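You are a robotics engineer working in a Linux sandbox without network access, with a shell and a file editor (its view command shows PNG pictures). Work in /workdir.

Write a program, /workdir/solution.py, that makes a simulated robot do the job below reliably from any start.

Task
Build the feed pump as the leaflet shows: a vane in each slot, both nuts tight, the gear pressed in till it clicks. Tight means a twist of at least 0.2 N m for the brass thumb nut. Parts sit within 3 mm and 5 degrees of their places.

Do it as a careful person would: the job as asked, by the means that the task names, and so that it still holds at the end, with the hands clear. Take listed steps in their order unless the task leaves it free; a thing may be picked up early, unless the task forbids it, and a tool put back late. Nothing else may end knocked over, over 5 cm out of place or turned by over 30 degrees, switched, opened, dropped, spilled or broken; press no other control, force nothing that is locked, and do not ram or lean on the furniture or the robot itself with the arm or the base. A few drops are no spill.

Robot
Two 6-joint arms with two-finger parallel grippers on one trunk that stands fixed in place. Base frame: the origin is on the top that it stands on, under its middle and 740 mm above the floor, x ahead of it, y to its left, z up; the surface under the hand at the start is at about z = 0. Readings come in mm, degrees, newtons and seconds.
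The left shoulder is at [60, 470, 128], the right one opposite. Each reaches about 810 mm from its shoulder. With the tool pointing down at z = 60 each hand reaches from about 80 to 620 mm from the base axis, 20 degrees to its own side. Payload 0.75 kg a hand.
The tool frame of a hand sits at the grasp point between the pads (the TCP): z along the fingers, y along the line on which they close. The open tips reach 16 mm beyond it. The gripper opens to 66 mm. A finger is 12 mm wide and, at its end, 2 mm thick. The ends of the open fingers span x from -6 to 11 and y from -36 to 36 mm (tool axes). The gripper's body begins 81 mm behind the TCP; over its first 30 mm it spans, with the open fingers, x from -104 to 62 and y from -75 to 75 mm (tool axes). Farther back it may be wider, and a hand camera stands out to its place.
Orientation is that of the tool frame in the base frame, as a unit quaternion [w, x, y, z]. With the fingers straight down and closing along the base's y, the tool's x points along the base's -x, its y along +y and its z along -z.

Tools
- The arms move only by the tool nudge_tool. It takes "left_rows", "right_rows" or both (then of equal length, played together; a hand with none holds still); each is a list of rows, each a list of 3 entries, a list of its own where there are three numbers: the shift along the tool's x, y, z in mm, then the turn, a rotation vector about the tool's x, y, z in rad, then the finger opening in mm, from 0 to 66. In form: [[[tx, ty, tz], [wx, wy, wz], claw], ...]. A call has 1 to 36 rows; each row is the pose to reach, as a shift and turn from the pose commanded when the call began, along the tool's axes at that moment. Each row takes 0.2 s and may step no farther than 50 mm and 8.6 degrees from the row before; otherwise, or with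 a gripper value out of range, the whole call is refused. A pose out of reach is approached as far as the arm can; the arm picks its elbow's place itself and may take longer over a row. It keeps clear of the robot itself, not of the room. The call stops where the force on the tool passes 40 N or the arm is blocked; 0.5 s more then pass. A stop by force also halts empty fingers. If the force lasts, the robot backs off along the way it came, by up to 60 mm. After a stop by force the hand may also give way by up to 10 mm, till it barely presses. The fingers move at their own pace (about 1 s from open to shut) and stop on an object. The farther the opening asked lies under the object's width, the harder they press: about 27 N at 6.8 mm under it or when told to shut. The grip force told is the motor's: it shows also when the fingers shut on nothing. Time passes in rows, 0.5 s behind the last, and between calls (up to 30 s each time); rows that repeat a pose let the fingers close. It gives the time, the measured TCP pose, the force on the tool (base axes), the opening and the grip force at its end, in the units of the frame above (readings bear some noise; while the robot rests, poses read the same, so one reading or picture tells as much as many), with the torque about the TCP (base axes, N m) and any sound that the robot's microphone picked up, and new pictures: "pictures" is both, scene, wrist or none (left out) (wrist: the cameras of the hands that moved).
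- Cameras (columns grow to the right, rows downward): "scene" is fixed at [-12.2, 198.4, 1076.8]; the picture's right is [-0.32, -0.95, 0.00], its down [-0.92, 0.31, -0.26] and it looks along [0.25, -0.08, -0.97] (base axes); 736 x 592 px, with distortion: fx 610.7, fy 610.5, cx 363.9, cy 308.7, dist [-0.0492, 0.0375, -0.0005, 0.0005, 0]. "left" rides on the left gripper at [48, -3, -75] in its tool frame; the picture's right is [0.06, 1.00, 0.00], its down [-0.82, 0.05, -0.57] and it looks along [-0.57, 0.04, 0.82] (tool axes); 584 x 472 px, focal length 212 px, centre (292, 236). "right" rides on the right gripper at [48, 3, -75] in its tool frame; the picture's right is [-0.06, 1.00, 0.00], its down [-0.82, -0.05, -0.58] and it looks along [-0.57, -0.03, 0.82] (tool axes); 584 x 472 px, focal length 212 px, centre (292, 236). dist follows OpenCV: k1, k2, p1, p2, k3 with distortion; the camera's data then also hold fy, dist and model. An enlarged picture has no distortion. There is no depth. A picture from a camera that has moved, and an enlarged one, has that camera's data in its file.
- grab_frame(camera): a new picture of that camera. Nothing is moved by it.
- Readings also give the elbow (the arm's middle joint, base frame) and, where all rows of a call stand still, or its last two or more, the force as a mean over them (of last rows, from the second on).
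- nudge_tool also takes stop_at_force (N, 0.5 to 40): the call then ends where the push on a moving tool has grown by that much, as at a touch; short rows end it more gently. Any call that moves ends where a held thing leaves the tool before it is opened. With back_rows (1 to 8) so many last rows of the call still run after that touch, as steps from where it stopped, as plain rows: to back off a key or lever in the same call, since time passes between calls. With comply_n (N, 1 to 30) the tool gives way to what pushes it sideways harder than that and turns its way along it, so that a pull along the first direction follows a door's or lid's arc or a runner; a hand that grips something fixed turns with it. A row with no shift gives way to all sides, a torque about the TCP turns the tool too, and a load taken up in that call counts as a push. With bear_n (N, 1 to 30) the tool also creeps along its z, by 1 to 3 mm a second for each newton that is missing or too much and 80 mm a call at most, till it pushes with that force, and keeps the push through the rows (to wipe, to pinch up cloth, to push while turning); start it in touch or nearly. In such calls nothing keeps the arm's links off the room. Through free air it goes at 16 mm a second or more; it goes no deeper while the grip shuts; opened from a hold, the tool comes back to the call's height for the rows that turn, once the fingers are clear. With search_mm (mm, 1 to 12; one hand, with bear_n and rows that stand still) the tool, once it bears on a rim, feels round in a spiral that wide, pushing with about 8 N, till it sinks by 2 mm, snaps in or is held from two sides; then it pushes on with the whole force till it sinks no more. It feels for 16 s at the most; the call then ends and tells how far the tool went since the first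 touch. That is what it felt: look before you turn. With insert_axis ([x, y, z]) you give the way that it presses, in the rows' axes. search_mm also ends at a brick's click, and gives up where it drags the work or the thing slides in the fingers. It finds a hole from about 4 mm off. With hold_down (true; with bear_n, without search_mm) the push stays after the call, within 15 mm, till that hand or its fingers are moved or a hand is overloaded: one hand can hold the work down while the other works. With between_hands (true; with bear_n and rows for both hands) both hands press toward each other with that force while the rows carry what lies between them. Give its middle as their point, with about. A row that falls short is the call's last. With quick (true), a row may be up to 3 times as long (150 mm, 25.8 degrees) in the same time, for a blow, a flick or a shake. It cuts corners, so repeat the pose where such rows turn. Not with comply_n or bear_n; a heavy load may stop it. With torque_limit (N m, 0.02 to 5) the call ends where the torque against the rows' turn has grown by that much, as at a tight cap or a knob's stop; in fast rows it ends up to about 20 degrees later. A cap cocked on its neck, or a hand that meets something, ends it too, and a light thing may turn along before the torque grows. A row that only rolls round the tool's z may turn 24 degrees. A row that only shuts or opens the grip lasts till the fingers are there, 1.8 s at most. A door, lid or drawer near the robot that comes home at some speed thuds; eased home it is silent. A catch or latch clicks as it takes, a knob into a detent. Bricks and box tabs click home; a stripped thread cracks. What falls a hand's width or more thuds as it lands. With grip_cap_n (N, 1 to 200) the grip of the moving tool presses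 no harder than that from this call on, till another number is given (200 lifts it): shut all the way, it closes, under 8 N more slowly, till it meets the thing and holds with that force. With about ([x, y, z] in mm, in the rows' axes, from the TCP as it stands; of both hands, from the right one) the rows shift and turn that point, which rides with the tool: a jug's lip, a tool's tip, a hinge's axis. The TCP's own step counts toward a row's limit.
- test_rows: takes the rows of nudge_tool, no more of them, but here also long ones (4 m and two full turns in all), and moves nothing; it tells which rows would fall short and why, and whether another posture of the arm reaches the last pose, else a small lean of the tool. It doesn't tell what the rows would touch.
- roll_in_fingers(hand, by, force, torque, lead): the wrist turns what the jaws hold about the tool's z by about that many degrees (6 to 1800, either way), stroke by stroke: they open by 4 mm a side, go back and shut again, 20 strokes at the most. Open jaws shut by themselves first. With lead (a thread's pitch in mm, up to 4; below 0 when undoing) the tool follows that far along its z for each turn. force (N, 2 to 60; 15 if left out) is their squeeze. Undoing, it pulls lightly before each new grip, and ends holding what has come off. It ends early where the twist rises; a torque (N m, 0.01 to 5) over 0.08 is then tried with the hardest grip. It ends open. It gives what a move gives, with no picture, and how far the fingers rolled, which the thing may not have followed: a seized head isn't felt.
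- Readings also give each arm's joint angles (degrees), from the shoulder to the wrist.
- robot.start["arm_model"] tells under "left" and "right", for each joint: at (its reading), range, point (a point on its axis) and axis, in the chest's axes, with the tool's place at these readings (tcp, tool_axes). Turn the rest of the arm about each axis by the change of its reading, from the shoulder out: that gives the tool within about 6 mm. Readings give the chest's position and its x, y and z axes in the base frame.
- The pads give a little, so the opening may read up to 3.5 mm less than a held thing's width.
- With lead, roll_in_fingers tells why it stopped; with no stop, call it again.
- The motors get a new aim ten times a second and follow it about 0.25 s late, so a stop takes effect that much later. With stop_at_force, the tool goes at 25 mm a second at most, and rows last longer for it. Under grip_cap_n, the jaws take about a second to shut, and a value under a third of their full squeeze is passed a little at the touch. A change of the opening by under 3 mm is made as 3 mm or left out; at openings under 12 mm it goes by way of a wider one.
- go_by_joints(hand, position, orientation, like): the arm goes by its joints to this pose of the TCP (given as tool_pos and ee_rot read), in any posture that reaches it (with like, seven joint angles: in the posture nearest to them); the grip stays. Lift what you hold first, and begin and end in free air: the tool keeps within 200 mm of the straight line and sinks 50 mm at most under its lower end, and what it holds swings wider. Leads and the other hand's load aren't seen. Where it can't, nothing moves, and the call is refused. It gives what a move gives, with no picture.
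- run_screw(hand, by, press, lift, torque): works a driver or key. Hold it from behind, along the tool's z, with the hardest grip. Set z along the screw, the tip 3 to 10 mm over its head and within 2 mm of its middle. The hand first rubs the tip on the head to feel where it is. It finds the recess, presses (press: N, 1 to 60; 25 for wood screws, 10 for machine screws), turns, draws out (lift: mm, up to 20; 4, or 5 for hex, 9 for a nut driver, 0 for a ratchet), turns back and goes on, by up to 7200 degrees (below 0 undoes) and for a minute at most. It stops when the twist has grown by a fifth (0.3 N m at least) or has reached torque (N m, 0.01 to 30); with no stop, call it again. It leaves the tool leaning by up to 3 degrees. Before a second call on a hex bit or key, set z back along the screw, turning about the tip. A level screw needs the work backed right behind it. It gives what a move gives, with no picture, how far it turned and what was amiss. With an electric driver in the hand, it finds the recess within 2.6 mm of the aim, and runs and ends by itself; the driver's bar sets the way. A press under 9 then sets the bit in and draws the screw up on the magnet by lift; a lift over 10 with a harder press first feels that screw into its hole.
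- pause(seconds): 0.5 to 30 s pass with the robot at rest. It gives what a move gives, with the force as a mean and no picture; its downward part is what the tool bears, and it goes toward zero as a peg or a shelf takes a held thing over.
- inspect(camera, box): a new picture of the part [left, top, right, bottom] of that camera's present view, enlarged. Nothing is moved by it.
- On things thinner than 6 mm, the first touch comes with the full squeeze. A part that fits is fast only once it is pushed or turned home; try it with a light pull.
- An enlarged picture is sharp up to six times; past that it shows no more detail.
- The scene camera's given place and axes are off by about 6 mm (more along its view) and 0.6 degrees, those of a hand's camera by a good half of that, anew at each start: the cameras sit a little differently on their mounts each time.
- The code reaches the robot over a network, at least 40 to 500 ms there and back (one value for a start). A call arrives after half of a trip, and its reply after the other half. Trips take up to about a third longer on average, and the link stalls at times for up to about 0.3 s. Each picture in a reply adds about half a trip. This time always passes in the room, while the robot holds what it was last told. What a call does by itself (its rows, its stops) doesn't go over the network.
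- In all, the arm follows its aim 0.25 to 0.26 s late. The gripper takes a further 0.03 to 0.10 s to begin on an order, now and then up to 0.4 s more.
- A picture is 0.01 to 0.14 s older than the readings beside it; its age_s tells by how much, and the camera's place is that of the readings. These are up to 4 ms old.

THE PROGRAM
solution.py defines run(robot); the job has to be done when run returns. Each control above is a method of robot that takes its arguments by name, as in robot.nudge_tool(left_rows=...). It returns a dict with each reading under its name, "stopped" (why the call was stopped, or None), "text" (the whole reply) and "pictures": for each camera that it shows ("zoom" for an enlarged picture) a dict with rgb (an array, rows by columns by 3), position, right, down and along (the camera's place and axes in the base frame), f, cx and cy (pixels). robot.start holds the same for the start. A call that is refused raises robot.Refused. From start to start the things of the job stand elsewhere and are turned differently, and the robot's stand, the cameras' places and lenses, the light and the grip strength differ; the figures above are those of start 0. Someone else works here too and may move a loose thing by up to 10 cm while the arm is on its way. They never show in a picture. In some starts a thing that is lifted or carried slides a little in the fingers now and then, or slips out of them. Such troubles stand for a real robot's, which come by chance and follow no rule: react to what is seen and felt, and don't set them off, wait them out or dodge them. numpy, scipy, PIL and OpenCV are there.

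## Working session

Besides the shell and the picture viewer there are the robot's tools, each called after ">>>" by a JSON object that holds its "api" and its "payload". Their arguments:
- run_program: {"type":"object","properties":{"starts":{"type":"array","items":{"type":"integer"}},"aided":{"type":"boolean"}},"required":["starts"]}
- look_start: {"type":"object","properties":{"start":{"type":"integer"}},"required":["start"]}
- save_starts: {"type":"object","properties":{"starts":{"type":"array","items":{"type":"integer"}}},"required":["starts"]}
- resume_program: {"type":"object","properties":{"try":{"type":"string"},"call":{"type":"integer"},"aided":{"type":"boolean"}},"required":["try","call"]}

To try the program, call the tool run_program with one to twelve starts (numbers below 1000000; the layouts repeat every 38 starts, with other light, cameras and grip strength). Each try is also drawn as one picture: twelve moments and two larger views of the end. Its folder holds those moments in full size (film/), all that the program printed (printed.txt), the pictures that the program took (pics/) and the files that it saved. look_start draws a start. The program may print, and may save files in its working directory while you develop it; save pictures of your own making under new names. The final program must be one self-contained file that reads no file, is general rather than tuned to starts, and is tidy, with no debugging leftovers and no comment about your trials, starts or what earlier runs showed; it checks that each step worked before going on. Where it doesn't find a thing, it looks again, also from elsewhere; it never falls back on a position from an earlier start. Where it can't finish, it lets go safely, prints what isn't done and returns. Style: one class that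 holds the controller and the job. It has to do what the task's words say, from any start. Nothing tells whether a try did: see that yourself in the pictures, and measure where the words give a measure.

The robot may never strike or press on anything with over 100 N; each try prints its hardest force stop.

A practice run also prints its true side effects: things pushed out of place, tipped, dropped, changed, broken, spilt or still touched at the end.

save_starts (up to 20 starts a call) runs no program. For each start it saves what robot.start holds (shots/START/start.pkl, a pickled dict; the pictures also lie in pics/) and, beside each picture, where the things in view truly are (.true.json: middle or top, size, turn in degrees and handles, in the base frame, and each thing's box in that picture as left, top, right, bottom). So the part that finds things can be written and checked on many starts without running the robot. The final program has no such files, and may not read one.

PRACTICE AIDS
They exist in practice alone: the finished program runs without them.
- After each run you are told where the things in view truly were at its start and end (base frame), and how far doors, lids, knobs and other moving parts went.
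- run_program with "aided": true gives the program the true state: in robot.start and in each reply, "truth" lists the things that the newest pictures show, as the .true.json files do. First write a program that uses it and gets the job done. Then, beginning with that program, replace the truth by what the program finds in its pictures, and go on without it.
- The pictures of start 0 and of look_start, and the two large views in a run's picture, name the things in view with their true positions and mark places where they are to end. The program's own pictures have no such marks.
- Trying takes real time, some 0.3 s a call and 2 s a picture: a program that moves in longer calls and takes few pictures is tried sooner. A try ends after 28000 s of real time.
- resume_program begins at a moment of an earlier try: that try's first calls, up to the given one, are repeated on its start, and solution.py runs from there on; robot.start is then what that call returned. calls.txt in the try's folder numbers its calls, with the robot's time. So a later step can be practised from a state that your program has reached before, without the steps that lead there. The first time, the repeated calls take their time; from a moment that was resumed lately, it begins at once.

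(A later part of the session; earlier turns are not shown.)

```bash
cd /workdir; cat src/d_survey.py src/e_plan.py
```

```text
    # ------------------------------------------------------------ finding the parts

    def missing(self):
        return [thing for thing in self.things if not thing.found]

    def lookouts(self, shift):
        """Poses from which the hands' cameras together see the whole table."""
        return [(arm, self.polar_pose(arm, (around + 12 * shift) * DEG, distance - 45 * abs(shift), 290, lean * DEG))
                for arm in self.arms for distance, lean, directions in LOOKOUTS[arm.hand] for around in directions]

    def lookouts_over(self, place):
        stations = []
        for arm in sorted(self.arms, key=lambda arm: self.bearing(arm, place)[1]):
            around, distance = self.bearing(arm, place)
            reach = np.clip(distance, 200, 430)
            if distance < 650:
                stations.append((arm, self.polar_pose(arm, around, reach, 290, np.arctan2(distance - reach, 300))))
        return stations

    def survey(self):
        """Looks over the whole table, to find the parts and to chart what else is there."""
        for arm in self.arms:
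            self.calibrate_camera(arm)
        for arm, station in self.lookouts(0):
            if self.attempt(self.travel, arm, station):
                self.views.append(self.scan(arm, False))
        self.chart()

    def search(self, thing):
        """Looks for a part where it was last, then all over the table. Failing that, it doubts the lookalikes."""
        near = np.zeros(3) if thing.last_seen is None else thing.last_seen
        for shift in (0, 1, -1):
            stations = sorted(self.lookouts(shift), key=lambda station: np.linalg.norm(station[1][:3, 3] - near))
            for arm, station in self.lookouts_over(near) * (thing.last_seen is not None) + stations:
                if not thing.found and self.solve_loosely(arm, station) is not None:
                    self.travel(arm, station)
                    self.scan(arm, True)
            if thing.found:
                return
            for other in self.standing():
                if other.base is None and any({other.kind, thing.kind} <= set(kinds) for kinds in LOOKALIKES):
                    self.forget(other)
        raise LookupError(f'the {thing.kind} is nowhere to be seen')

    def scan(self, arm, fallen_too):
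        """Enters the missing parts that lie before the hand. The large ones calibrate it and come first."""
        self.fade_local_error(arm)
        view = self.photograph(arm)
        view.arm, view.joints = arm, arm.joints
        read_table(view)
        for thing in self.standing():
            if thing.base is None and thing.form.size > 20 and in_sight(
                    view, carry(self.place_of(thing), thing.form.corners)).mean() > .8:
                self.measure(arm, thing, view)
                view.camera = self.tool(arm) @ arm.mount
        view.occluders, tried = [], []
        for large in (True, False):
            kinds = {thing.kind for thing in self.missing() if (SHAPES[thing.kind].size > 20) == large}
            for find in self.find_parts(arm, view, self.forms_of(sorted(kinds), fallen_too), tried):
                fit = self.identify(arm, find, fallen_too)
                if fit is not None and self.enter(arm, fit):
                    tried.append(find.mask)
            view.camera = self.tool(arm) @ arm.mount
        return view

    @staticmethod
    def forms_of(kinds, fallen_too):
        """The (kind, shape) pairs that parts of these kinds may show."""
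        return [(kind, form) for kind in kinds
                for form in [SHAPES[kind], *FALLEN.get(kind, []) * (fallen_too or kind == 'vane')]]

    def unknown_spread(self, arm):
        """How far a part that is seen for the first time may be from a level pose on the table."""
        jacobian, slopes = self.true_chain(arm, arm.joints)[1], np.zeros((6, len(self.state)))
        slopes[:, arm.slot] = np.c_[jacobian, jacobian * (arm.joints - EASY_POSTURE), np.eye(6)[:, :3], np.eye(6)]
        tilt = np.sqrt(np.diag(slopes[3:5] @ self.spread @ slopes[3:5].T).max()) + 1 * DEG
        return np.diag(np.r_[np.full(3, 2 + 150 * tilt), tilt, tilt, 8 * DEG] ** 2)

    def find_parts(self, arm, view, forms, known):
        """Fits of these shapes to what is new in the view, the most telling first."""
        taken = np.zeros_like(view.bare)
        for mask in known + [silhouette(view, thing.form, self.place_of(thing), 3) for thing in self.standing()]:
            taken |= mask
        clutter = (~view.bare & ~taken & (view.free > 0)).astype(np.uint8)
        clutter = cv2.morphologyEx(clutter, cv2.MORPH_OPEN, np.ones((3, 3), np.uint8)) > 0
        spread, fits, finds = self.unknown_spread(arm), [], []
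        for kind, form in forms if clutter[::4, ::4].any() else ():
            starts = proposals(view, kind, form, REST_TOP * (kind == 'plate'), clutter)
            fits += filter(None, (recognise(view, kind, form, start, spread) for start in starts))
        for fit in sorted(fits, key=telling, reverse=True):
            fit.mask, fit.local = silhouette(view, fit.form, fit.pose), inverse(view.camera) @ fit.pose
            if taken[fit.mask].mean() < .5:
                finds.append(fit)
                taken |= fit.mask
        return finds

    def identify(self, arm, find, fallen_too):
        """Tells from an enlarged picture which part a find is and how it lies; None if it is no part."""
        seen, spread = self.tool(arm) @ arm.mount @ find.local, self.unknown_spread(arm)
        view, fits = self.photograph(arm, surroundings(find.form, seen, 10)), []
        middle = project(view, carry(seen @ inverse(find.form.rest), (0, 0, find.form.top)))[0]
        for kind, form in self.forms_of(next(kinds for kinds in LOOKALIKES if find.kind in kinds), fallen_too):
            if form.size > 50:
                start = seen @ upright(z=find.form.top - form.top)
                starts = [start, turned_round(start)][:1 + (kind in ('plate', 'cover'))]
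                tries = [best_fit(view, form, [T], spread, (5, 2.5, 1.2, .8)) for T in starts]
            else:
                cell, centre = .2 + form.size / 45, cast(view, middle, form.top)[0] * (1, 1, 0)
                count = 3 if kind == 'vane' else 1
                matches = match_shape(view, form, centre, (13, 13), all_yaws(form, cell), cell, count)
                tries = [best_fit(view, form, [T], spread, (1.5, .7)) for _, T in matches]
            for fit in tries:
                fit.kind, fit.form = kind, form
                fit.score *= min(1, red_overlap(view, form, fit.pose) / .8) if kind == 'vane' else 1
            fits += tries
        best = max(fits, key=lambda fit: fit.score * fit.seen ** .25 + .045 * (fit.kind == 'liner'))
        return best if best.score > .52 and best.seen > .6 else None

    def enter(self, arm, fit):
        """Takes a fit for a known part that is seen again, or else for a missing one."""
        foot = fit.pose @ inverse(fit.form.rest)
        for thing in self.standing():
            apart = np.linalg.norm(self.place_of(thing)[:2, 3] - fit.pose[:2, 3])
            if thing.form is fit.form and thing.base is None and apart < 45:
                turn = self.state[thing.slot[3]] - heading(foot)
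                turn -= wrapped(turn, fit.form.period) if fit.form.period else 0
                spin = pose(foot[:3, 3]) @ upright(yaw=turn) @ pose(-foot[:3, 3])
                if self.absorb(arm, thing, Record(pose=spin @ fit.pose, spread=fit.spread)):
                    return True
            if gap_to(thing.form, self.place_of(thing), carry(fit.pose, fit.form.corners.mean(0))) < 3:
                return False
        lost = [thing for thing in self.missing() if thing.kind == fit.kind]
        if not lost:
            return False
        thing = lost[0]
        on_rest = thing.kind == 'plate' and thing.last_seen is None
        height, doubt = (REST_TOP / 2, 5) if thing.kind == 'plate' and not on_rest else (REST_TOP * on_rest, .2)
        thing.form = fit.form
        self.put(thing, upright(*foot[:2, 3], height, heading(foot)) @ fit.form.rest, 80, 20 * DEG, doubt)
        thing.found = self.absorb(arm, thing, fit)
        return thing.found

    # ------------------------------------------------------------ room to move in

    def chart(self):
        """Maps where the survey saw neither bare table nor a part; what is wide and far off is the leaflet."""
        clutter = np.ones(MAP.shape[:2], bool)
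        for view in self.views:
            view.camera, empty = self.true_chain(view.arm, view.joints)[0] @ view.arm.mount, view.bare.copy()
            for thing in self.standing():
                if thing is not self.block:
                    empty |= silhouette(view, thing.form, self.place_of(thing), 7) & (view.free > 0)
            clutter &= lay_flat(view, empty.astype(np.uint8), MAP) == 0
        core = (distance_map(~clutter) > 65) & (MAP[..., 0] > 400)
        labels = cv2.connectedComponents(core.astype(np.uint8))[1]
        tall = clutter & (distance_map(np.isin(labels, labels[:, -1]) & core) < 80)
        for plate in [thing for thing in self.standing() if thing.kind == 'plate']:
            clutter |= (np.abs(carry(inverse(self.place_of(plate)), MAP)[..., :2]) < (40, 24)).all(-1)
        self.room = Record(clutter=distance_map(clutter), tall=distance_map(tall))
        self.views = []

    def gaps(self, points, but=None):
        """How far points are from the things that are certain to be there, and from the clutter."""
        x, y, z = np.moveaxis(points, -1, 0)
        solid = [np.maximum(np.hypot(x - px, y - py) - radius, z - top) for px, py, radius, top in POSTS]
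        for thing in self.standing():
            T = self.place_of(thing)
            if thing is not but and np.hypot(x - T[0, 3], y - T[1, 3]).min() < thing.form.size + 70:
                solid.append(gap_to(thing.form, T, points))
        if self.room is None:
            return np.min(solid, axis=0), np.full(x.shape, np.inf)
        cells = (points[..., :2] - MAP[0, 0, :2]).reshape(1, -1, 2) / MAP_CELL
        back = np.reshape(z, (1, -1, 1)) * (LEAFLET_SLOPE / MAP_CELL, 0)
        solid.append(np.maximum(sample(self.room.tall, cells - back).reshape(x.shape), z - LEAFLET_TOP))
        return np.min(solid, axis=0), np.maximum(sample(self.room.clutter, cells).reshape(x.shape), z - CLUTTER_TOP)

    def crowding(self, T, outline, but=None):
        """By how much a hand with this outline and pose falls short of the room that it should have."""
        points, room = carry(T, outline[:, :3]), outline[:, 3]
        solid, clutter = self.gaps(points, but)
        low = np.where(room > 10, 4, -1) - points[:, 2]
        lacks = [(room - solid, 1), (-solid, 8), (room - clutter, .5), (-4 - clutter, 3), (low, 3)]
        return sum(weight * max(0, lack.max()) for lack, weight in lacks)

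    def outline(self, arm):
        """The outline of a hand with what it holds."""
        points = hand_points(self.width(arm))
        if arm.held is None:
            return points
        return np.vstack([points, np.insert(carry(arm.grip, arm.held.form.corners), 3, 5, axis=1)])

    def crowding_along(self, arm, stations):
        outline = self.outline(arm) + (0, 0, 0, 5)
        between = [a + (b - a) * share for a, b in zip(stations, stations[1:]) for share in np.arange(.05, 1, .1)]
        return max(self.crowding(self.true_chain(arm, joints)[0], outline) for joints in between)

    # ------------------------------------------------------------ planning a move

    def pose_cost(self, arm, T, opening, thing, rise, care=.3):
        """What speaks against a pose of the hand from which it must also be able to rise.

        A stretched arm trembles, which counts as much as the move needs `care`; so do failures in a like pose.
        """
        key = (arm.hand, round(opening), rise, care, *T[:3, 3].round(), *T[:3, :3].round(2).ravel())
        if key not in self.costs:
            (around, distance), (mast_around, mast_distance) = self.bearing(arm, T[:3, 3]), self.bearing(arm, (0, 0))
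            joints = self.solve(arm, T) if distance < 720 else None
            if joints is None or self.solve(arm, raised(T, rise), joints) is None:
                self.costs[key] = np.inf
            else:
                lean, stretch = np.arccos(np.clip(-T[2, 2], -1, 1)) / DEG, max(0, 60 - joints[2] / DEG)
                past_mast = min(distance - mast_distance, 130 - mast_distance * abs(around - mast_around))
                failures = sum((np.abs(difference(T, failed)) < LIKE_POSE).all() for failed in arm.failures)
                self.costs[key] = (self.crowding(T, hand_points(opening), thing) + lean / 12 + joints[5] ** 2 / 5
                                   + care * stretch + max(0, past_mast) + 5 * failures ** 2)
        return self.costs[key]

    @staticmethod
    def grasp_poses(kind, T, for_seat):
        """Poses of the hand on a part that lies at pose T, each with its heading and lean."""
        handling, tilt = HANDLING[kind], np.arccos(np.clip(T[2, 2], -1, 1))
        if tilt < 15 * DEG:
            point, tips = carry(T, (0, 0, handling.tips)), pose((handling.shift, 0, 0) - TIP)
            headings = heading(T) + (QUARTERS if kind == 'vane' and not for_seat else handling.grips)
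            leans = (0, -10, 10, -20, 20, -35, 35)[:5 if for_seat else None]
        else:
            point, tips = carry(T, (0, 0, MIDDLES[kind])), pose((0, 0, 4) - TIP)
            headings = ALL_ROUND if tilt > 165 * DEG else np.arctan2(T[1, 2], T[0, 2]) + BOTH_WAYS
            leans = (-41, -38, -28, -14, 0, 14, 28, 38, 46, 49)
        floor = -.5 if carry(T, SHAPES[kind].corners)[:, 2].max() < 7 else 1.5
        for yaw in headings:
            for lean in np.array(leans) * DEG:
                tool = tool_down(point, yaw, lean) @ tips
                yield raised(tool, max(0, floor - carry(tool, TIP_CORNERS)[:, 2].min())), yaw, lean

    def picks(self, thing, T, for_seat=False):
        """The ways to pick up a part that lies at pose T, the best first; fewer will do to seat it."""
        picks = []
        for tool, yaw, lean in self.grasp_poses(thing.kind, T, for_seat):
            grip = inverse(tool) @ T
            width = np.ptp(carry(grip, SHAPES[thing.kind].corners)[:, 1])
            slant = np.arctan2(T[:2, 2] @ (np.cos(yaw), np.sin(yaw)), T[2, 2])
            for arm in self.arms:
                cost, opening = min((self.pose_cost(arm, tool, opening, thing, 25) + extra, opening) for opening, extra
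                                    in ((min(width + 16, OPEN), 0), (min(width + 8, OPEN), 1.5)))
                if cost < np.inf:
                    picks.append(Record(cost=cost, arm=arm, grip=grip, width=width, opening=opening, lean=lean,
                                        slant=wrapped(slant, np.pi if thing.kind == 'vane' else 2 * np.pi)))
        return sorted(picks, key=lambda pick: pick.cost)

    @staticmethod
    def release_height(kind, grip):
        """How far above its seat a part is let go, so that the fingertips stay off what is there."""
        handling, tips = HANDLING[kind], carry(inverse(grip), TIP_CORNERS)[:, 2].min()
        return max(handling.landing, handling.floor + .8 - handling.seat - tips)

    def seat_cost(self, thing, pick, seat):
        handling, low = HANDLING[thing.kind], self.release_height(thing.kind, pick.grip)
        T = raised(seat, low) @ inverse(pick.grip)
        return self.pose_cost(pick.arm, T, pick.width + handling.release, thing, round(handling.entry + 12 - low), 1.3)

    def nut_grasp(self, nut, yaw):
        """The hand round a nut on its stud, low enough to follow it all the way down."""
        point = carry(self.place_of(self.block), (*self.state[nut.slot[:2]], HANDLING['nut'].seat + 6))
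        return tool_down(point, yaw) @ pose((0, 0, -TIP[2]))

    def turning_cost(self, arm, nut, yaw):
        return max(self.pose_cost(arm, self.nut_grasp(nut, yaw - turn), 36, nut, 25, .5)
                   for turn in np.linspace(0, STROKE, 13))

    def direct_plan(self, thing, T, seats):
        """The best way to take an upright part from pose T straight to one of its seats, or None."""
        plans = [Record(cost=pick.cost + self.seat_cost(thing, pick, self.place_of(anchor) @ seat), pick=pick,
                        anchor=anchor, seat=seat, spot=None)
                 for pick in self.picks(thing, T, True) for anchor, seat in seats]
        return min((plan for plan in plans if plan.cost < np.inf), key=lambda plan: plan.cost, default=None)

    def free_spots(self, thing, arm, wanted):
        """Places within the arm's reach to set a part down, with up to `wanted` mm of room round them."""
        grid, block = MAP[::4, ::4].reshape(-1, 3), self.place_of(self.block)[:3, 3]
        room = np.min([self.gaps(grid + (0, 0, z), thing) for z in (4, 33)], axis=(0, 1))
        reach = {other.hand: np.linalg.norm(grid[:, :2] - other.points[0, :2], axis=1) for other in self.arms}
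        nearest = min(self.bearing(other, block)[1] for other in self.arms)
        builder = np.min([reach[other.hand] for other in self.arms
                          if self.bearing(other, block)[1] <= max(nearest, 500)], axis=0)
        apart = np.linalg.norm(grid - block, axis=1)
        merit = np.minimum(room, wanted) - .03 * apart - .3 * np.maximum(130 - apart, 0)
        merit -= .4 * sum(np.maximum(np.abs(distance - 380) - 130, 0) for distance in (reach[arm.hand], builder))
        usable = (room > SHAPES[thing.kind].size + 8) & (grid[:, 0] > 20) & (self.block.found | (apart > 230))
        spots = []
        while usable.any() and len(spots) < 8:
            spots.append(grid[np.where(usable, merit, -np.inf).argmax()])
            usable &= np.linalg.norm(grid - spots[-1], axis=1) > 35
        return spots

    def set_downs(self, thing, pick, turn, spot):
        """Costs and poses for setting a part down at a spot after tilting the hand by `turn`, the best first."""
        options = []
        for yaw in ALL_ROUND:
            T = tool_down((0, 0, 0), yaw, pick.lean + turn) @ pick.grip
            points = carry(T, SHAPES[thing.kind].corners)
            T = pose(spot - np.r_[points.mean(0)[:2], points[:, 2].min()]) @ T
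            options.append((self.pose_cost(pick.arm, T @ inverse(pick.grip), pick.width + 10, thing, 25), T))
        return sorted((option for option in options if option[0] < np.inf), key=lambda option: option[0])

    @staticmethod
    def rightings(pick):
        """The tilts of the hand that stand the part up or, if it is upside down, lay it on its side."""
        turns = [-pick.slant] if abs(pick.slant) < 100 * DEG else [np.pi / 2, -np.pi / 2]
        return [turn for turn in turns if -44.5 * DEG < pick.lean + turn < 52.5 * DEG]

    def cost_from(self, thing, T, seats):
        """What it will cost to go on with a part that lies at pose T."""
        if abs(T[2, 2]) > .96 and (T[2, 2] > 0 or thing.kind == 'vane'):
            plan = self.direct_plan(thing, upright(*T[:2, 3], 0, heading(T)), seats)
            return 25 if plan is None else plan.cost
        return 25 + min([pick.cost for pick in self.picks(thing, T) if self.rightings(pick)] + [50])

    def detour_plan(self, thing, seats):
        """The best way to move a part to where, and how, it can be taken further, or None."""
        T, plans = self.place_of(thing), []
        picks, tipped = self.picks(thing, T), thing.form is not SHAPES[thing.kind]
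        for arm in self.arms:
            own = [pick for pick in picks if pick.arm is arm]
            moves = [(pick, turn) for pick in own for turn in self.rightings(pick)][:4] if tipped else []
            moves += [(pick, 0) for pick in own[:4 if thing.form.size < 50 else 10]]
            for spot in self.free_spots(thing, arm, 110 if tipped else thing.form.size + 45) if moves else ():
                options = [(pick.cost + cost + 15 * (tipped and not turn), pick, place) for pick, turn in moves
                           for cost, place in self.set_downs(thing, pick, turn, spot)[:3]]
                options.sort(key=lambda option: option[0])
                for cost, pick, place in options[:3 if thing.form.period else 1]:
                    if cost + 3 < min([plan.cost for plan in plans] + [np.inf]) - 4:
                        plans.append(Record(cost=cost + self.cost_from(thing, place, seats), pick=pick, spot=place))
        return min(plans, key=lambda plan: plan.cost, default=None)

    def plan(self, things, seats):
        """The best next move for any of these like parts: to a seat if possible, else to a better place."""
        self.costs = {}
        plans = [(self.direct_plan(thing, self.place_of(thing), seats), thing)
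                 for thing in things if thing.form is SHAPES[thing.kind]]
        options = [(plan.cost, plan, thing) for plan, thing in plans if plan]
        if min([option[0] for option in options] + [np.inf]) > 13:
            plans = [(self.detour_plan(thing, seats), thing) for thing in things]
            options += [(plan.cost + 6 + 8 * thing.moves, plan, thing) for plan, thing in plans if plan]
        if not options:
            for thing in things:
                self.forget(thing)
            raise Trouble(f'there is no way to take the {things[0].kind}')
        return min(options, key=lambda option: option[0])[1:]
```

```bash
cd /workdir; cat src/f_job.py; cat dev/dbg.py dev/exp_full.py dev/build.sh
```

```text
    # ------------------------------------------------------------ handling

    def confirm(self, arm, thing):
        """Sights a thing, or gives it up for lost."""
        if not self.sight(arm, thing):
            self.unsettle(thing, 4, 8 * DEG)
            if not self.sight(arm, thing):
                self.forget(thing)
                raise Trouble(f'the {thing.kind} is not where it was')

    def look_at_block(self, arm, height, roll):
        """Takes the empty hand over the block; false if there is no room for that."""
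        place = self.place_of(self.block)[:3, 3]
        around, distance = self.bearing(arm, place)
        for back in (0, 40, 80):
            T = self.polar_pose(arm, around, distance - back, height) @ upright(yaw=roll)
            if self.solve_loosely(arm, T) is not None and self.crowding(T, hand_points(OPEN)) < 1:
                self.travel(arm, T)
                return True
        return False

    def study_block(self, arm):
        """Views from several sides calibrate the arm where it is to build."""
        if self.look_at_block(arm, 185, 0):
            self.confirm(arm, self.block)
        for roll in (-110, 0, 110):
            if self.look_at_block(arm, 128, roll * DEG):
                self.sight(arm, self.block)
        arm.knows_block = True

    def pick(self, thing, pick):
        arm = pick.arm

        def grasp(height=0):
            return raised(self.place_of(thing) @ inverse(pick.grip), height)

        top = carry(self.place_of(thing), thing.form.corners)[:, 2].max()
        clear = top + 9 - carry(grasp(), TIP_CORNERS)[:, 2].min()
        self.unsettle(thing, 1.5, 3 * DEG)
        arm.opening = OPEN
        self.travel(arm, grasp(clear + 50))
        self.confirm(arm, thing)
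        arm.opening = pick.opening
        self.glide(arm, grasp(clear), 12)
        self.confirm(arm, thing)
        self.settle(arm, grasp(clear), within=(1, 3, 1.5 * DEG))
        if self.lag(arm, grasp(clear)) < 5 and self.lower(arm, grasp(), 7, 2.5):
            self.settle(arm, grasp(), within=(.8, 1, 1.2 * DEG), tries=4, free=False)
        if np.linalg.norm(self.miss(arm, grasp(), TIP)[0][:3]) < 3.5:
            self.set_fingers(arm, 0)
        if abs(self.width(arm) - pick.width + .8) > 2.2:
            arm.failures.append(grasp())
            self.forget(thing)
            self.set_fingers(arm, pick.opening)
            raise Trouble(f'the fingers did not get hold of the {thing.kind}')
        # The jaws square the part up; only its place along their faces stays as it was.
        offset = difference(pick.grip, inverse(self.tool(arm)) @ self.place_of(thing)) * (1, 0, 1, 0, 1, 0)
        arm.held, arm.held_width = thing, self.width(arm)
        arm.grip = arm.grasped = displaced(pick.grip, offset)
        self.glide(arm, raised(self.tool(arm), 20), 8)

    def let_go(self, arm, margin):
        self.play(arm, [self.aim_for(arm, arm.joints)] * 2)
        arm.held = None
        self.set_fingers(arm, self.width(arm) + margin)

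    def withdraw(self, arm):
        """Takes the hand straight up, and opens it there if it is empty."""
        stations = self.above(arm, arm.joints)
        if stations:
            self.drive(arm, stations, 15)
        if arm.held is None and arm.opening < OPEN:
            self.set_fingers(arm, OPEN)

    def set_down(self, arm, place):
        """Lowers the held part onto the table at this pose; it will be looked for again there."""
        thing = arm.held

        def goal(height):
            points = carry(place, thing.form.corners)
            tips = carry(place @ inverse(arm.grip), TIP_CORNERS)
            return raised(place, height + max(-points[:, 2].min(), -2 - tips[:, 2].min())) @ inverse(arm.grip)

        self.travel(arm, goal(35))
        self.sight_held(arm)
        self.lower(arm, goal(10), 10, 2)
        self.settle(arm, goal(10), arm.grip[:3, 3], (3, 3, 1 * DEG), 2, False)
        self.lower(arm, goal(-8), 4, 0)
        self.let_go(arm, 12)
        thing.moves += 1
        self.forget(thing, place[:3, 3])
        self.withdraw(arm)

    def set_aside(self, arm):
        """Frees a hand that cannot go on with its part."""
        self.costs, T, thing = {}, self.tool(arm), arm.held
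        pick = Record(arm=arm, grip=arm.grip, lean=np.arctan2(-T[2, 0], -T[2, 2]), width=arm.held_width)
        if (T @ arm.grip)[2, 2] > .8:
            pick.lean = np.arctan2(-arm.grip[0, 2], -arm.grip[2, 2])
        options = [(cost + rank, place) for rank, spot in enumerate(self.free_spots(thing, arm, thing.form.size + 45))
                   for cost, place in self.set_downs(thing, pick, 0, spot)[:1]]
        if not options:
            raise LookupError(f'there is no place to put the {thing.kind} down')
        self.set_down(arm, min(options, key=lambda option: option[0])[1])

    def dip(self, arm, entry):
        """Lines the held part up over the pose at which it enters, and lowers it a little way in.

        The shoulder alone does that where its arc is steep enough; the other joints then stay put.
        """
        foot, joints = arm.grip[:3, 3], self.solve(arm, entry, arm.joints)
        if joints is None:
            raise Trouble('the seat is out of reach')
        T, jacobian = self.true_chain(arm, joints)
        rate = (lever(T[:3, :3] @ foot) @ jacobian)[:3, 1]
        swing, slope, hover = np.eye(6)[1] / rate[2], rate[:2] / rate[2], raised(entry, 4)
        if np.hypot(*slope) > .25:
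            swing, slope = None, (0, 0)
        else:
            hover = self.true_chain(arm, joints + 4 * swing)[0]
        self.settle(arm, hover, foot, (.4, 2, .7 * DEG), free=False, slope=slope)
        return self.lower(arm, raised(entry, -6), 7, 1.8, swing)

    def insert(self, arm, anchor, seat):
        """Lowers the held part into its seat, given on the anchor. Where it meets something it tries afresh."""
        thing, handling = arm.held, HANDLING[arm.held.kind]

        def goal(height, shift=0):
            return self.place_of(anchor) @ raised(seat, height) @ inverse(arm.grip) @ pose((shift, 0, 0))

        views = [goal(handling.entry + 40) @ pose((0, y, 0)) for y in ((-90, 90) if thing.form.size > 50 else (0,))]
        self.travel(arm, min(views, key=lambda T: self.crowding(T, self.outline(arm)) + 1000 * (
            self.solve_loosely(arm, T) is None) + self.bearing(arm, T[:3, 3])[1] / 100))
        self.confirm(arm, self.block)
        for shift in (0, 0, .9, -.9, 0, 1.8, -1.8):
            self.glide(arm, goal(handling.entry + 13), 15)
            self.sight_held(arm)
            self.sight(arm, anchor)
            self.glide(arm, goal(handling.entry + 5, shift), 6, free=False)
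            self.sight(arm, anchor)
            low = self.release_height(thing.kind, arm.grip)
            if self.dip(arm, goal(handling.entry, shift)) and self.lower(arm, goal(low), 14, 2.5):
                self.let_go(arm, handling.release)
                return
            self.glide(arm, raised(self.tool(arm), 8), 5, free=False)
            self.unsettle(anchor, .5, 1 * DEG)
        arm.failures.append(goal(low))
        raise Trouble(f'the {thing.kind} does not go in')

    def is_seated(self, arm, thing):
        if thing.kind != 'vane':
            return self.sight(arm, thing)
        T = self.place_of(thing)
        view = self.photograph(arm, surroundings(thing.form, T, 25))
        top = level_grid((0, 0), (4, 1), thing.form.top, 1).reshape(-1, 3)
        inside, beside = (np.median(sample(colours(view)[..., 1], project(view, carry(T, points)[None])[0]))
                          for points in (top, np.vstack([top + (0, 8, 0), top - (0, 8, 0)])))
        return inside > beside + .2

    def check_seated(self, arm, thing):
        """Looks whether a part is in its seat, if need be from other sides."""
        self.withdraw(arm)
        for roll in (None, 0, 80 * DEG, -80 * DEG):
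            if roll is None or self.look_at_block(arm, 135, roll):
                self.sight(arm, self.block)
                if self.is_seated(arm, thing):
                    return
        self.forget(thing)
        raise Trouble(f'the {thing.kind} is not in its seat')

    # ------------------------------------------------------------ the job

    def fitted(self, kind):
        return [thing for thing in self.things if thing.kind == kind and thing.base is not None]

    def seats(self, kind):
        """The empty places for a part, each as the thing to aim by and the pose on that."""
        handling, anchor = HANDLING[kind], self.block
        places = [upright(x, 0, handling.seat) for x in
                  {'rotor': [BORE_X], 'gear': [BORE_X], 'nut': [-STUD_X, STUD_X]}.get(kind, [0])]
        if kind == 'vane':
            anchor, = self.fitted('rotor')
            places = [upright(yaw=yaw) @ upright(SLOT_RADIUS, 0, 20) for yaw in QUARTERS]
        taken = [(inverse(self.place_of(anchor)) @ self.place_of(thing))[:2, 3] for thing in self.fitted(kind)]
        return [(anchor, place @ upright(yaw=yaw)) for place in places for yaw in handling.headings
                if all(np.linalg.norm(place[:2, 3] - other) > 10 for other in taken)]

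    def ready(self):
        """Empties and lifts both hands, and makes sure of the block."""
        for arm in self.arms:
            self.withdraw(arm)
            if arm.held is not None:
                self.set_aside(arm)
        if not self.block.found:
            self.search(self.block)

    def fit_part(self, kind):
        """Makes the next move with a part of this kind: into its seat, or to where it can be taken better."""
        alike = next(kinds for kinds in LOOKALIKES if kind in kinds)
        for thing in self.missing():
            if not thing.found and (thing.kind in alike or thing.last_seen is not None):
                self.search(thing)
        loose = [thing for thing in self.standing() if thing.kind == kind and thing.base is None]
        plan, thing = self.plan(loose, self.seats(kind))
        arm, self.snapped = plan.pick.arm, False
        if plan.spot is None and not arm.knows_block:
            self.study_block(arm)
        self.pick(thing, plan.pick)
        if plan.spot is not None:
            self.set_down(arm, plan.spot)
            return
        self.insert(arm, plan.anchor, plan.seat)
        thing.base = self.block
        seat = inverse(self.place_of(self.block)) @ self.place_of(plan.anchor) @ plan.seat
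        self.put(thing, raised(seat, HANDLING[kind].landing), .5, (3 if kind == 'rotor' else .7) * DEG)
        self.check_seated(arm, thing)
        thing.fast = kind not in ('nut', 'gear')

    def best_approach(self, cost):
        """The arm and the heading of its tool with the least cost."""
        self.costs = {}
        arm, yaw = min(((arm, yaw) for arm in self.arms for yaw in ALL_ROUND), key=lambda way: cost(*way))
        if not arm.knows_block:
            self.study_block(arm)
        return arm, yaw

    def wring(self, arm):
        """Turns on in small steps with the hardest grip, and comes back; gives the greatest twist."""
        twists = [self.twist(arm, 0, 0)]
        while len(twists) < 10 and twists[-1] < .32:
            twists.append(self.twist(arm, 0, 4 * DEG))
        self.twist(arm, 36, -4 * DEG * (len(twists) - 1))
        return max(twists)

    def run_down(self, arm, grasp):
        """Turns a nut stroke by stroke, with a grip that slips once it is home, then wrings it; true if tight."""
        best = 0
        for stroke in range(17):
            self.settle(arm, grasp, (0, 0, TIP[2]), (.8, 1.5, 1.5 * DEG), 4, False)
            resists = self.twist(arm, 22.5, STROKE) > .09
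            if self.width(arm) < 23.7:
                raise Trouble('the fingers lost the nut')
            self.twist(arm, 36, -STROKE)
            if resists or stroke > 12:
                self.settle(arm, grasp, (0, 0, TIP[2]), (.8, 1.5, 1.5 * DEG), 4, False)
                best = max(best, self.wring(arm))
                if best > .27:
                    break
        return best > .23

    def tighten(self, nut):
        arm, yaw = self.best_approach(lambda arm, yaw: self.turning_cost(arm, nut, yaw))
        self.travel(arm, raised(self.nut_grasp(nut, yaw), 38))
        self.confirm(arm, self.block)
        self.sight(arm, nut)
        grasp, arm.opening, tight = self.nut_grasp(nut, yaw), 38, False
        self.glide(arm, raised(grasp, 22), 8)
        self.settle(arm, raised(grasp, 22), within=(1, 3, 1 * DEG))
        try:
            tight = self.lower(arm, grasp, 7, 2.5) and self.run_down(arm, grasp)
        finally:
            height, doubt = (0, .2) if tight else (HANDLING['nut'].landing / 2, 3)
            self.put(nut, upright(*self.state[nut.slot[:2]], HANDLING['nut'].seat + height), .5, DEG, doubt)
            self.unsettle(self.block, 1, 1 * DEG)
            self.set_fingers(arm, 38)
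            arm.failures += [grasp] * (not tight)
        self.check_seated(arm, nut)
        nut.fast = tight

    def press_in(self, gear):
        """Pushes the gear down with the shut fingers, harder and harder till it clicks."""
        def goal(yaw, height=0):
            return tool_down(carry(self.place_of(gear), (0, 0, gear.form.top + height)), yaw) @ pose(-TIP)

        if not self.snapped:
            arm, yaw = self.best_approach(lambda arm, yaw: self.pose_cost(arm, goal(yaw), 0, gear, 30, 1.3))
            self.travel(arm, goal(yaw, 25))
            self.confirm(arm, self.block)
            self.set_fingers(arm, 0)
            self.glide(arm, goal(yaw, 6), 8)
            self.settle(arm, goal(yaw, 6), within=(1, 2, 1.5 * DEG))
            self.lower(arm, goal(yaw, -6), 6, 0)
            for force in range(10, 35, 4):
                if self.snapped or not self.drive(arm, [arm.joints - force * self.give(arm)[0]], 5, free=False):
                    break
            self.check_seated(arm, gear)
        gear.fast = self.snapped

    def steps_left(self):
        """What remains of the leaflet, in its order: the name of each step, what does it, and to what."""
        steps = []
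        for kind in HANDLING:
            fitted, fasten = self.fitted(kind), {'nut': self.tighten, 'gear': self.press_in}.get(kind)
            steps += [(f'fasten the {kind}', fasten, thing) for thing in fitted if fasten and not thing.fast]
            steps += [(f'fit a {kind}', self.fit_part, kind)] * (KIT.count(kind) - len(fitted))
        return steps

    def attempt(self, step, *details):
        """Does a step; false if something went wrong that another attempt may mend."""
        try:
            step(*details)
        except (Trouble, self.robot.Refused) as trouble:
            print(f'Setback: {trouble}')
            for arm in self.arms:
                arm.in_step = False
            return False
        return True

    def work(self):
        tries = Counter()
        while steps := self.steps_left():
            name, step, part = steps[0]
            tries[name, len(steps)] += 1
            if tries[name, len(steps)] > ATTEMPTS:
                raise LookupError('it went wrong too often')
            if self.attempt(self.ready):
                self.attempt(step, part)

    def finish(self):
        """Leaves the hands empty and clear of the work."""
        for arm in self.arms:
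            self.withdraw(arm)
            if arm.held is not None:
                self.set_aside(arm)
        for arm in self.arms:
            self.park(arm)

    def build(self):
        self.note(self.reply)
        try:
            self.survey()
            self.work()
            print('The pump is built.')
        except LookupError as failure:
            print(f'Giving up, as {failure}. Not done: ' + ', '.join(step[0] for step in self.steps_left()))
        any(self.attempt(self.finish) for _ in range(4))


def run(robot):
    PumpBuilder(robot).build()
import sys,os,pickle,time,numpy as np,cv2,traceback
sys.path.insert(0,'/workdir')
import pump
from pump import *
np.set_printoptions(suppress=True,linewidth=220,precision=2)
KIND={'feed pump block':'block','bronze wear plate':'plate','pump liner':'liner','pump cover':'cover','pump rotor':'rotor','pump vane':'vane','brass thumb nut':'nut','drive gear':'gear'}
LOG=[None]; NFIT=[0]; FITS=[]; T0=time.time()
def log(*a):
    if LOG[0] is None: LOG[0]=open('log.txt','w')
    print(*a,file=LOG[0]); LOG[0].flush()
def d6(v): return np.r_[v[:3],v[3:]/DEG]
def fname(kind,form): return kind+('' if form is SHAPES[kind] else '~%d'%[f is form for f in FALLEN[kind]].index(True))
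def allforms(): return [f for k in SHAPES for f in [SHAPES[k]]+FALLEN.get(k,[])]
_fit=pump.best_fit
def fit_hook(view,form,starts,spread,*a,**k):
    f=_fit(view,form,starts,spread,*a,**k); FITS.append((view,form,starts,f)); return f
pump.best_fit=fit_hook
def draw(view,fits,tag):
    im=view.rgb.copy(); c=cv2.morphologyEx(view.free,cv2.MORPH_GRADIENT,np.ones((2,2),np.uint8))>0; im[c]=(0,128,255)
    for f in fits:
        if f.seen:
            for p,g in zip(f.pixels,f.found>.4): cv2.circle(im,(int(p[0]*16),int(p[1]*16)),16,(0,255,0) if g else (255,0,255),-1,cv2.LINE_AA,4)
    NFIT[0]+=1; cv2.imwrite(f'f{NFIT[0]:03d}_{tag}.jpg',im[...,::-1],[1,85]); return f'#{NFIT[0]}'
def flush_fits(tag):
    if not FITS: return ''
    view,form,start,f=max(FITS,key=lambda x:x[3].score*x[3].seen**.5); sc='/'.join(f'{x[3].score:.2f}' for x in FITS); FITS.clear()
    return f'{draw(view,[f],tag)} score {sc} seen {f.seen:.2f}'
class Link:
    def __init__(s,robot): s._r=robot; s.n=0; s.start=robot.start; s.Refused=robot.Refused; s.truth=robot.start.get('truth')
    def __getattr__(s,k):
        f=getattr(s._r,k)
        def g(**kw):
            s.n+=1; r=f(**kw)
            if r.get('truth'): s.truth=r['truth']
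            if r.get('stopped'): log('   STOP',s.n,k,r['stopped'])
            for l in r.get('text','').split('\n'):
                if 'heard' in l: log('   HEARD',s.n,k,l)
            return r
        return g
class Debug(PumpBuilder):
    def __init__(s,robot):
        super().__init__(Link(robot))
    def say(s,*a): log(f'[{s.robot.n} t{s.reply["t"]:.0f} r{time.time()-T0:.0f}]',*a)
    def calibrate_camera(s,arm):
        ok=super().calibrate_camera(arm); s.say('mount',arm.hand,ok,d6(difference(CAMERA_MOUNTS[arm.hand],arm.mount))); return ok
    def absorb(s,arm,thing,fit):
        s.inn=d6(difference(s.place_of(thing),fit.pose)); return super().absorb(arm,thing,fit)
    def twist(s,arm,opening,angle):
        r=super().twist(arm,opening,angle)
        if angle>=0: s.say('   twist',opening,round(angle/DEG),r,'w',s.width(arm),'g',s.reply[arm.hand+'_grasp_force'])
        return r
    def dip(s,arm,entry):
        r=super().dip(arm,entry); T=s.tool(arm); d=carry(T,arm.grip[:3,3])-carry(entry,arm.grip[:3,3]); u=np.array([T[0,0],T[1,0]]); u/=np.linalg.norm(u)
        s.say('DIP',arm.held.kind,bool(r),np.array([d[:2]@u,d[0]*u[1]-d[1]*u[0],d[2]]),'r',round(s.bearing(arm,T[:3,3])[1]),arm.hand[0],'out',round(float(np.cos(s.bearing(arm,T[:3,3])[0]-heading(T))),2)); return r
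    def measure(s,arm,thing,*a,**k):
        FITS.clear(); s.inn=None; ok=super().measure(arm,thing,*a,**k); x=s.state[thing.slot]
        s.say('sight',arm.hand[0],fname(thing.kind,thing.form),bool(ok),flush_fits(thing.kind),'inn',s.inn,'at',np.r_[x[:3],x[3]/DEG].round(1)); return ok
    def sight_held(s,arm,*a,**k):
        FITS.clear(); g=arm.grip; ok=super().sight_held(arm,*a,**k)
        s.say('held',arm.held.kind,ok,flush_fits('held'),'change',d6(difference(g,arm.grip)),'w',s.width(arm)); return ok
    def settle(s,arm,target,point=TIP,*a,**k):
        n=s.robot.n; e0=d6(s.miss(arm,target,point)[0]); ok=super().settle(arm,target,point,*a,**k)
        s.say('settle',ok,s.robot.n-n,e0[:3],'->',d6(s.miss(arm,target,point)[0])); return ok
    def find_parts(s,arm,view,forms,known):
        r=super().find_parts(arm,view,forms,known); FITS.clear()
        if forms: s.say('finds',arm.hand[0],draw(view,r,'scan'),[f'{fname(f.kind,f.form)} {f.score:.2f} a{f.around:.2f}' for f in r])
        return r
    def identify(s,arm,find,*a):
        FITS.clear(); r=super().identify(arm,find,*a); fs=[x[3] for x in FITS]; b=max(fs,key=lambda f:f.score*f.seen**.25)
        s.say('  ident',find.kind,'->',r and fname(r.kind,r.form),draw(FITS[0][0],[b],'id'),[f'{fname(f.kind,f.form)} {f.score:.2f}' for f in fs],f'seen {b.seen:.2f}',b.pose[:3,3].round()); FITS.clear(); return r
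    def enter(s,arm,fit):
        n=len(s.missing()); s.inn=None; r=super().enter(arm,fit); s.say('  enter',fit.kind,r,'new' if len(s.missing())<n else 'old',s.inn); return r
    def chart(s):
        super().chart(); im=np.full(MAP.shape,255,np.uint8); im[s.room.clutter<0]=150; im[s.room.tall<0]=(200,80,80)
        for t in s.standing(): im[gap_to(t.form,s.place_of(t),MAP+(0,0,s.place_of(t)[2,3]+t.form.top-2))<1]=(0,0,200)
        cv2.imwrite('map.png',np.rot90(im[::-1],1)[:, :][::1])
    def plan(s,things,seats):
        t0=time.time(); p,t=super().plan(things,seats); k=p.pick
        s.say('PLAN',fname(t.kind,t.form),k.arm.hand,f'cost {p.cost:.1f} pick {k.cost:.1f} lean {k.lean/DEG:.0f} open {k.opening:.0f}','from',s.place_of(t)[:3,3].round(),'direct' if p.spot is None else ('spot',p.spot[:3,3].round(),p.spot[2,2].round(2)),f'{time.time()-t0:.1f}s'); return p,t
    def play(s,arm,aims,**k):
        rec=dict(n=s.robot.n,hand=arm.hand,q0=arm.joints.copy(),aim0=arm.aim.copy(),aims=np.array(aims),held=arm.held and arm.held.kind,goal=getattr(s,'goal',None),free=getattr(s,'free',None),drift=arm.drift.copy(),t0=s.reply['t']); s.goal=None
        try: return super().play(arm,aims,**k)
        finally:
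            rec.update(q1=arm.joints.copy(),f=s.reply[arm.hand+'_ft_force'],tq=s.reply[arm.hand+'_wrist_torque'],stop=s.reply['stopped'],t1=s.reply['t'],pos=s.reply[arm.hand+'_tool_pos'])
            with open('plays.pkl','ab') as f: pickle.dump(rec,f)
    def drive(s,arm,stations,*a,**k):
        s.goal=np.array(stations[-1]); s.free=k.get('free',True); return super().drive(arm,stations,*a,**k)
    def lower(s,arm,target,force,within,swing=None):
        n=s.robot.n; g=s.lag(arm,target); r=super().lower(arm,target,force,within,swing)
        s.say('   lower',bool(r),s.robot.n-n,f'{g:.1f} ->',d6(s.miss(arm,target,TIP)[0])[:3].round(1),s.reply[arm.hand+'_ft_force'],'swing' if swing is not None else ''); return r
    def set_fingers(s,arm,opening,**k):
        r=super().set_fingers(arm,opening,**k)
        if opening==0: s.say('closed',s.width(arm))
        return r
    def is_seated(s,arm,thing):
        r=super().is_seated(arm,thing); s.say('seated',thing.kind,r); return r
    def attempt(s,step,*d):
        if step.__name__=='ready': s.count=getattr(s,'count',0)+1; s.checkpoint(f'{s.count:02d}')
        elif step.__name__!='travel': s.say('STEP',step.__name__,*[x for x in d if isinstance(x,str)])
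        def wrapped_step(*d):
            try: return step(*d)
            except Exception as e: s.say('TROUBLE',repr(e)); raise
        return super().attempt(wrapped_step,*d)
    def survey(s):
        super().survey(); n=layout_of(s); s.say('RESULT layout',n,s.compare(n))
    def checkpoint(s,name):
        d={k:v for k,v in s.__dict__.items() if k!='robot'}; d['reply']={k:v for k,v in s.reply.items() if k!='pictures'}
        idx=[[f is t.form for f in allforms()].index(True) for t in s.things]
        pickle.dump((s.robot.n,NFIT[0],idx,d),open(f'cp_{name}.pkl','wb')); s.say('CHECKPOINT',name)
    def restore(s,path):
        s.robot.n,NFIT[0],idx,d=pickle.load(open(path,'rb')); s.__dict__.update(d)
        for t,i in zip(s.things,idx): t.form=allforms()[i]
        for a in s.arms: a.__dict__.setdefault('failures',[])
    @classmethod
    def resumed(c,robot,path):
        s=c.__new__(c); s.robot=Link(robot); s.restore(path); return s
    def get(s,kind,i=0): return [t for t in s.things if t.kind==kind][i]
    def snap(s,arm,tag,points=None):
        v=s.photograph(arm,points); cv2.imwrite(f's_{tag}.jpg',v.rgb[...,::-1],[1,90])
    def true_things(s,*kinds):
        s.robot.grab_frame(camera='scene')
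        for t in s.robot.truth or []:
            if KIND.get(t['name']) in kinds: s.say('   TRUE',KIND[t['name']],t['centre'],t['yaw'],'tilt',t['tilt'],t['foot_top_z'])
    def compare(s,layout):
        import json,glob
        truth={}
        for f in glob.glob(f'/workdir/shots/{layout}/pics/*.true.json'):
            for t in json.load(open(f))['things']:
                if t['name'] in KIND: truth[t['name'],tuple(t['centre'])]=t
        out=[]; errs=[]
        for t in truth.values():
            c=[(np.linalg.norm(s.state[x.slot[:2]]-t['centre'][:2]),i) for i,x in enumerate(s.things) if x.kind==KIND[t['name']] and x.found]
            d,i=min(c) if c else (999,0)
            if d>25: out.append(f"MISS {KIND[t['name']]} {t['centre']} {d:.0f}"); continue
            x=s.things[i]; errs.append(d); dy=wrapped(s.state[x.slot[3]]-t['yaw']*DEG,x.form.period) if x.form.period else 0
            if (abs(dy)>8*DEG and t['tilt']<10) or (x.form is not SHAPES[x.kind])!=(t['tilt']>10): out.append(f"POSE {x.kind} {t['centre']} {dy/DEG:.0f} tilt {t['tilt']}")
        return f'err {np.mean(errs):.1f} {np.max(errs):.1f} '+'; '.join(out)
def layout_of(b):
    import json,glob
    best=[]
    for n in range(38):
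        tr=[t for f in glob.glob(f'/workdir/shots/{n}/pics/*.true.json') for t in json.load(open(f))['things'] if t['name'] in KIND]
        best.append((sum(min([np.linalg.norm(b.state[x.slot[:2]]-t['centre'][:2]) for t in tr if KIND[t['name']]==x.kind]+[80]) for x in b.standing()),n))
    return min(best)[1]
import sys; sys.path.insert(0,'/workdir/dev')
from dbg import *
def run(robot):
    b=Debug(robot)
    try: b.build()
    except Exception: log(traceback.format_exc()); raise
    b.say('END')
#!/bin/bash
cd /workdir; cat src/[a-z]_*.py > pump.py
```

```bash
cd /workdir; cat dev/t_held.py; cat dev/mk_held.py | head -50; cat dev/summ.py; cat dev/edit.py; ls /tmp/held.pkl; grep -h "twist 22.5" runs/036_*/log.txt | awk '{print $7}' | sort -n | awk '{a[int($1*50)]++} END{for(k in a) print k/50, a[k]}' | sort -n
```

```text
import sys; sys.path.insert(0,'/workdir/dev')
from dbg import *
import pump
D=pickle.load(open('/tmp/held.pkl','rb'))
def mkview(o,margin=80):
    pic=dict(o['j'],rgb=cv2.imread(o['png'])[...,::-1]); view=make_view(pic,o['cam']); T=o['cam']@inverse(o['mount'])
    for side in (-1,1):
        corners=project(view,carry(T,finger_corners(o['w'],side)))[0]
        ends=[corners[k]+40*(corners[k]-corners[near]) for k,near in ((4,3),(0,1))]
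        wedge=np.rint(np.vstack([corners,ends])).astype(np.int32)
        cv2.fillPoly(view.free,[wedge],0); cv2.polylines(view.free,[wedge],True,0,int(4+view.f/margin))
    return view,T
def redness(view):
    c=colours(view); return c[...,1]-.5*c[...,2]
def vane_shape(step):
    o=oblong(5.85,2.35)
    e=[line([*a,z],[*b,z],.7 if abs(a[0]-b[0])>1 else step) for z in (0,18.9) for a,b in zip(o,np.roll(o,-1,0))]+[line([*c,0],[*c,18.9],.7) for c in o]
    return shape(18.9,e,[prism(o,0,18.9)],period=np.pi)
def fit_slid(view,form,kind,T,held,pen=.01,bias=.04):
    axes=np.kron(np.eye(2),T[:3,:3]); out=[]
    for drop in (0,2,3.5,5,6.5,8):
        err=GRASP_ERRORS if not drop or kind=='vane' else np.r_[1,.4,1,DEG,2*DEG,1.5*DEG]
        spread=axes@np.diag(err**2)@axes.T
        start=raised(held,-drop); fit=fit_shape(view,form,start,spread,(1.5,.8,.5)); step=difference(start,fit.pose)
        cover=1
        if kind=='vane':
            m=silhouette(view,form,fit.pose)&(view.free>0); cover=min(1,(redness(view)[m]>.17).mean()/.9) if m.any() else 0
        out.append((fit.score*cover-pen*step@np.linalg.solve(spread,step)-bias*(drop>0),drop,fit))
    return max(out,key=lambda x:x[0]),out
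if __name__=='__main__':
  for step,pen in ((.7,.01),(.2,.01),(.2,.003)):
    form=vane_shape(step); res={0:[],3:[],5.5:[]}; bad=[]
    for o in D:
        if o['kind']!='vane': continue
        view,T=mkview(o)
        for s in res:
            (m,drop,fit),all_=fit_slid(view,form,'vane',T,raised(T@o['grips'][0],s),pen)
            e=d6(difference(o['grips'][0],inverse(T)@fit.pose)); res[s].append(np.r_[e,fit.score])
            if s==0 and (abs(e[2])>1.6 or abs(e[0])>1.6): bad.append((o['run'][-7:],o['n'],round(o['lean']),e[[0,2,4]].round(1).tolist()))
    print('step',step,'pen',pen)
    for s,r in res.items():
        r=np.array(r); print(' slid',s,'median',np.median(r,0),'sd',r.std(0),'bad',((np.abs(r[:,2])>2)|(np.abs(r[:,0])>2)).sum(),'of',len(r))
    print(bad[:14])
# collects held-part pictures with the believed pose, for offline tests
import glob,re,json,pickle,sys,os
sys.path.insert(0,'/workdir/dev')
from dbg import *
out=[]
for d in sorted(glob.glob('/workdir/runs/03[2-6]*')):
    if not os.path.exists(d+'/log.txt'): continue
    cps=sorted(glob.glob(d+'/cp_*.pkl'))
    if not cps: continue
    arms={a.hand:a for a in pickle.load(open(cps[0],'rb'))[3]['arms']}
    pics=sorted(glob.glob(d+'/pics/*_zoom.png')); small=np.array([cv2.resize(cv2.imread(p),(40,32),interpolation=cv2.INTER_AREA) for p in pics],float)
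    plan=None
    for l in open(d+'/log.txt'):
        m=re.search(r'PLAN (\S+) (\w+) .* lean (\S+) open (\d+) .*?(direct|spot)',l)
        if m: plan=m
        m=re.search(r'held (\w+) \w+ #(\d+) .* w (\S+)',l)
        if m and plan[1]==m[1] and not (m[1]=='vane' and float(m[3])>6):
            o=cv2.resize(cv2.imread(glob.glob(f'{d}/f{int(m[2]):03d}_*')[0]),(40,32),interpolation=cv2.INTER_AREA)
            e=np.abs(small-o).mean((1,2,3)); k=e.argmin()
            if e[k]>3: continue
            j=json.load(open(pics[k][:-3]+'json')); cam=pose(j['position'],np.array([j['right'],j['down'],j['along']]).T)
            cam[:3,:3]=rotation(rotation_vector(cam[:3,:3]))
            h=HANDLING[m[1]]; lean=float(plan[3])*DEG
            grips=[inverse(tool_down((0,0,h.tips),yaw,lean)@pose((h.shift,0,0)-TIP)) for yaw in h.grips[:2 if m[1] in('plate','cover') else 1]]
            out.append(dict(run=os.path.basename(d),n=int(m[2]),kind=m[1],png=pics[k],j=j,cam=cam,mount=arms[plan[2]].mount,grips=grips,w=float(m[3]),lean=lean/DEG,direct=plan[5]=='direct'))
pickle.dump(out,open('/tmp/held.pkl','wb')); print(len(out),Counter(o['kind'] for o in out))
import sys,glob,re,os
for d in sorted(sum((glob.glob(f'/workdir/runs/{a}*') for a in sys.argv[1:]),[])):
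    p=open(d+'/printed.txt').read().strip().split('\n') if os.path.exists(d+'/printed.txt') else []
    if not os.path.exists(d+'/log.txt'): print(os.path.basename(d),p); continue
    L=open(d+'/log.txt').read().split('\n')
    res=next((l.split('RESULT')[1] for l in L if 'RESULT' in l),'')
    dips=''.join((l.split('DIP ')[1][0] if 'True' in l else l.split('DIP ')[1][0].upper()) for l in L if 'DIP' in l)
    tw=[];
    for l in L:
        if 'STEP tighten' in l: tw.append([0,0,0])
        m=re.search(r'twist (\S+) (\d+) (\S+) w \S+ g (\S+)',l)
        if m and tw:
            if m[1]=='0': tw[-1][1]=max(tw[-1][1],float(m[3])); tw[-1][2]=float(m[4])
            else: tw[-1][0]+=1
    print(os.path.basename(d),res.strip(),'|',dips,tw,'relays',sum('spot' in l for l in L if 'PLAN' in l),'nosight',sum(' False #' in l for l in L),L[-2][:28],p[-1:][0][:90] if p else '')
    for l in L:
        if re.search('TROUBLE|STOP|thud|crack|Error',l): print('     ',re.sub(r'\s+',' ',l)[:150])
def sub(p,pairs):
    p='/workdir/'+p; s=open(p).read()
    for a,b in pairs:
        if isinstance(a,tuple):
            i=s.index(a[0]); a=s[i:s.index(a[1],i) if a[1] else None]
        assert a in s,a
        s=s.replace(a,b)
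    open(p,'w').write(s)
/tmp/held.pkl
-0.02 3
0 31
0.02 70
0.04 77
0.06 36
0.08 13
0.1 12
0.12 7
0.14 7
0.16 2
0.18 1
0.22 1
```

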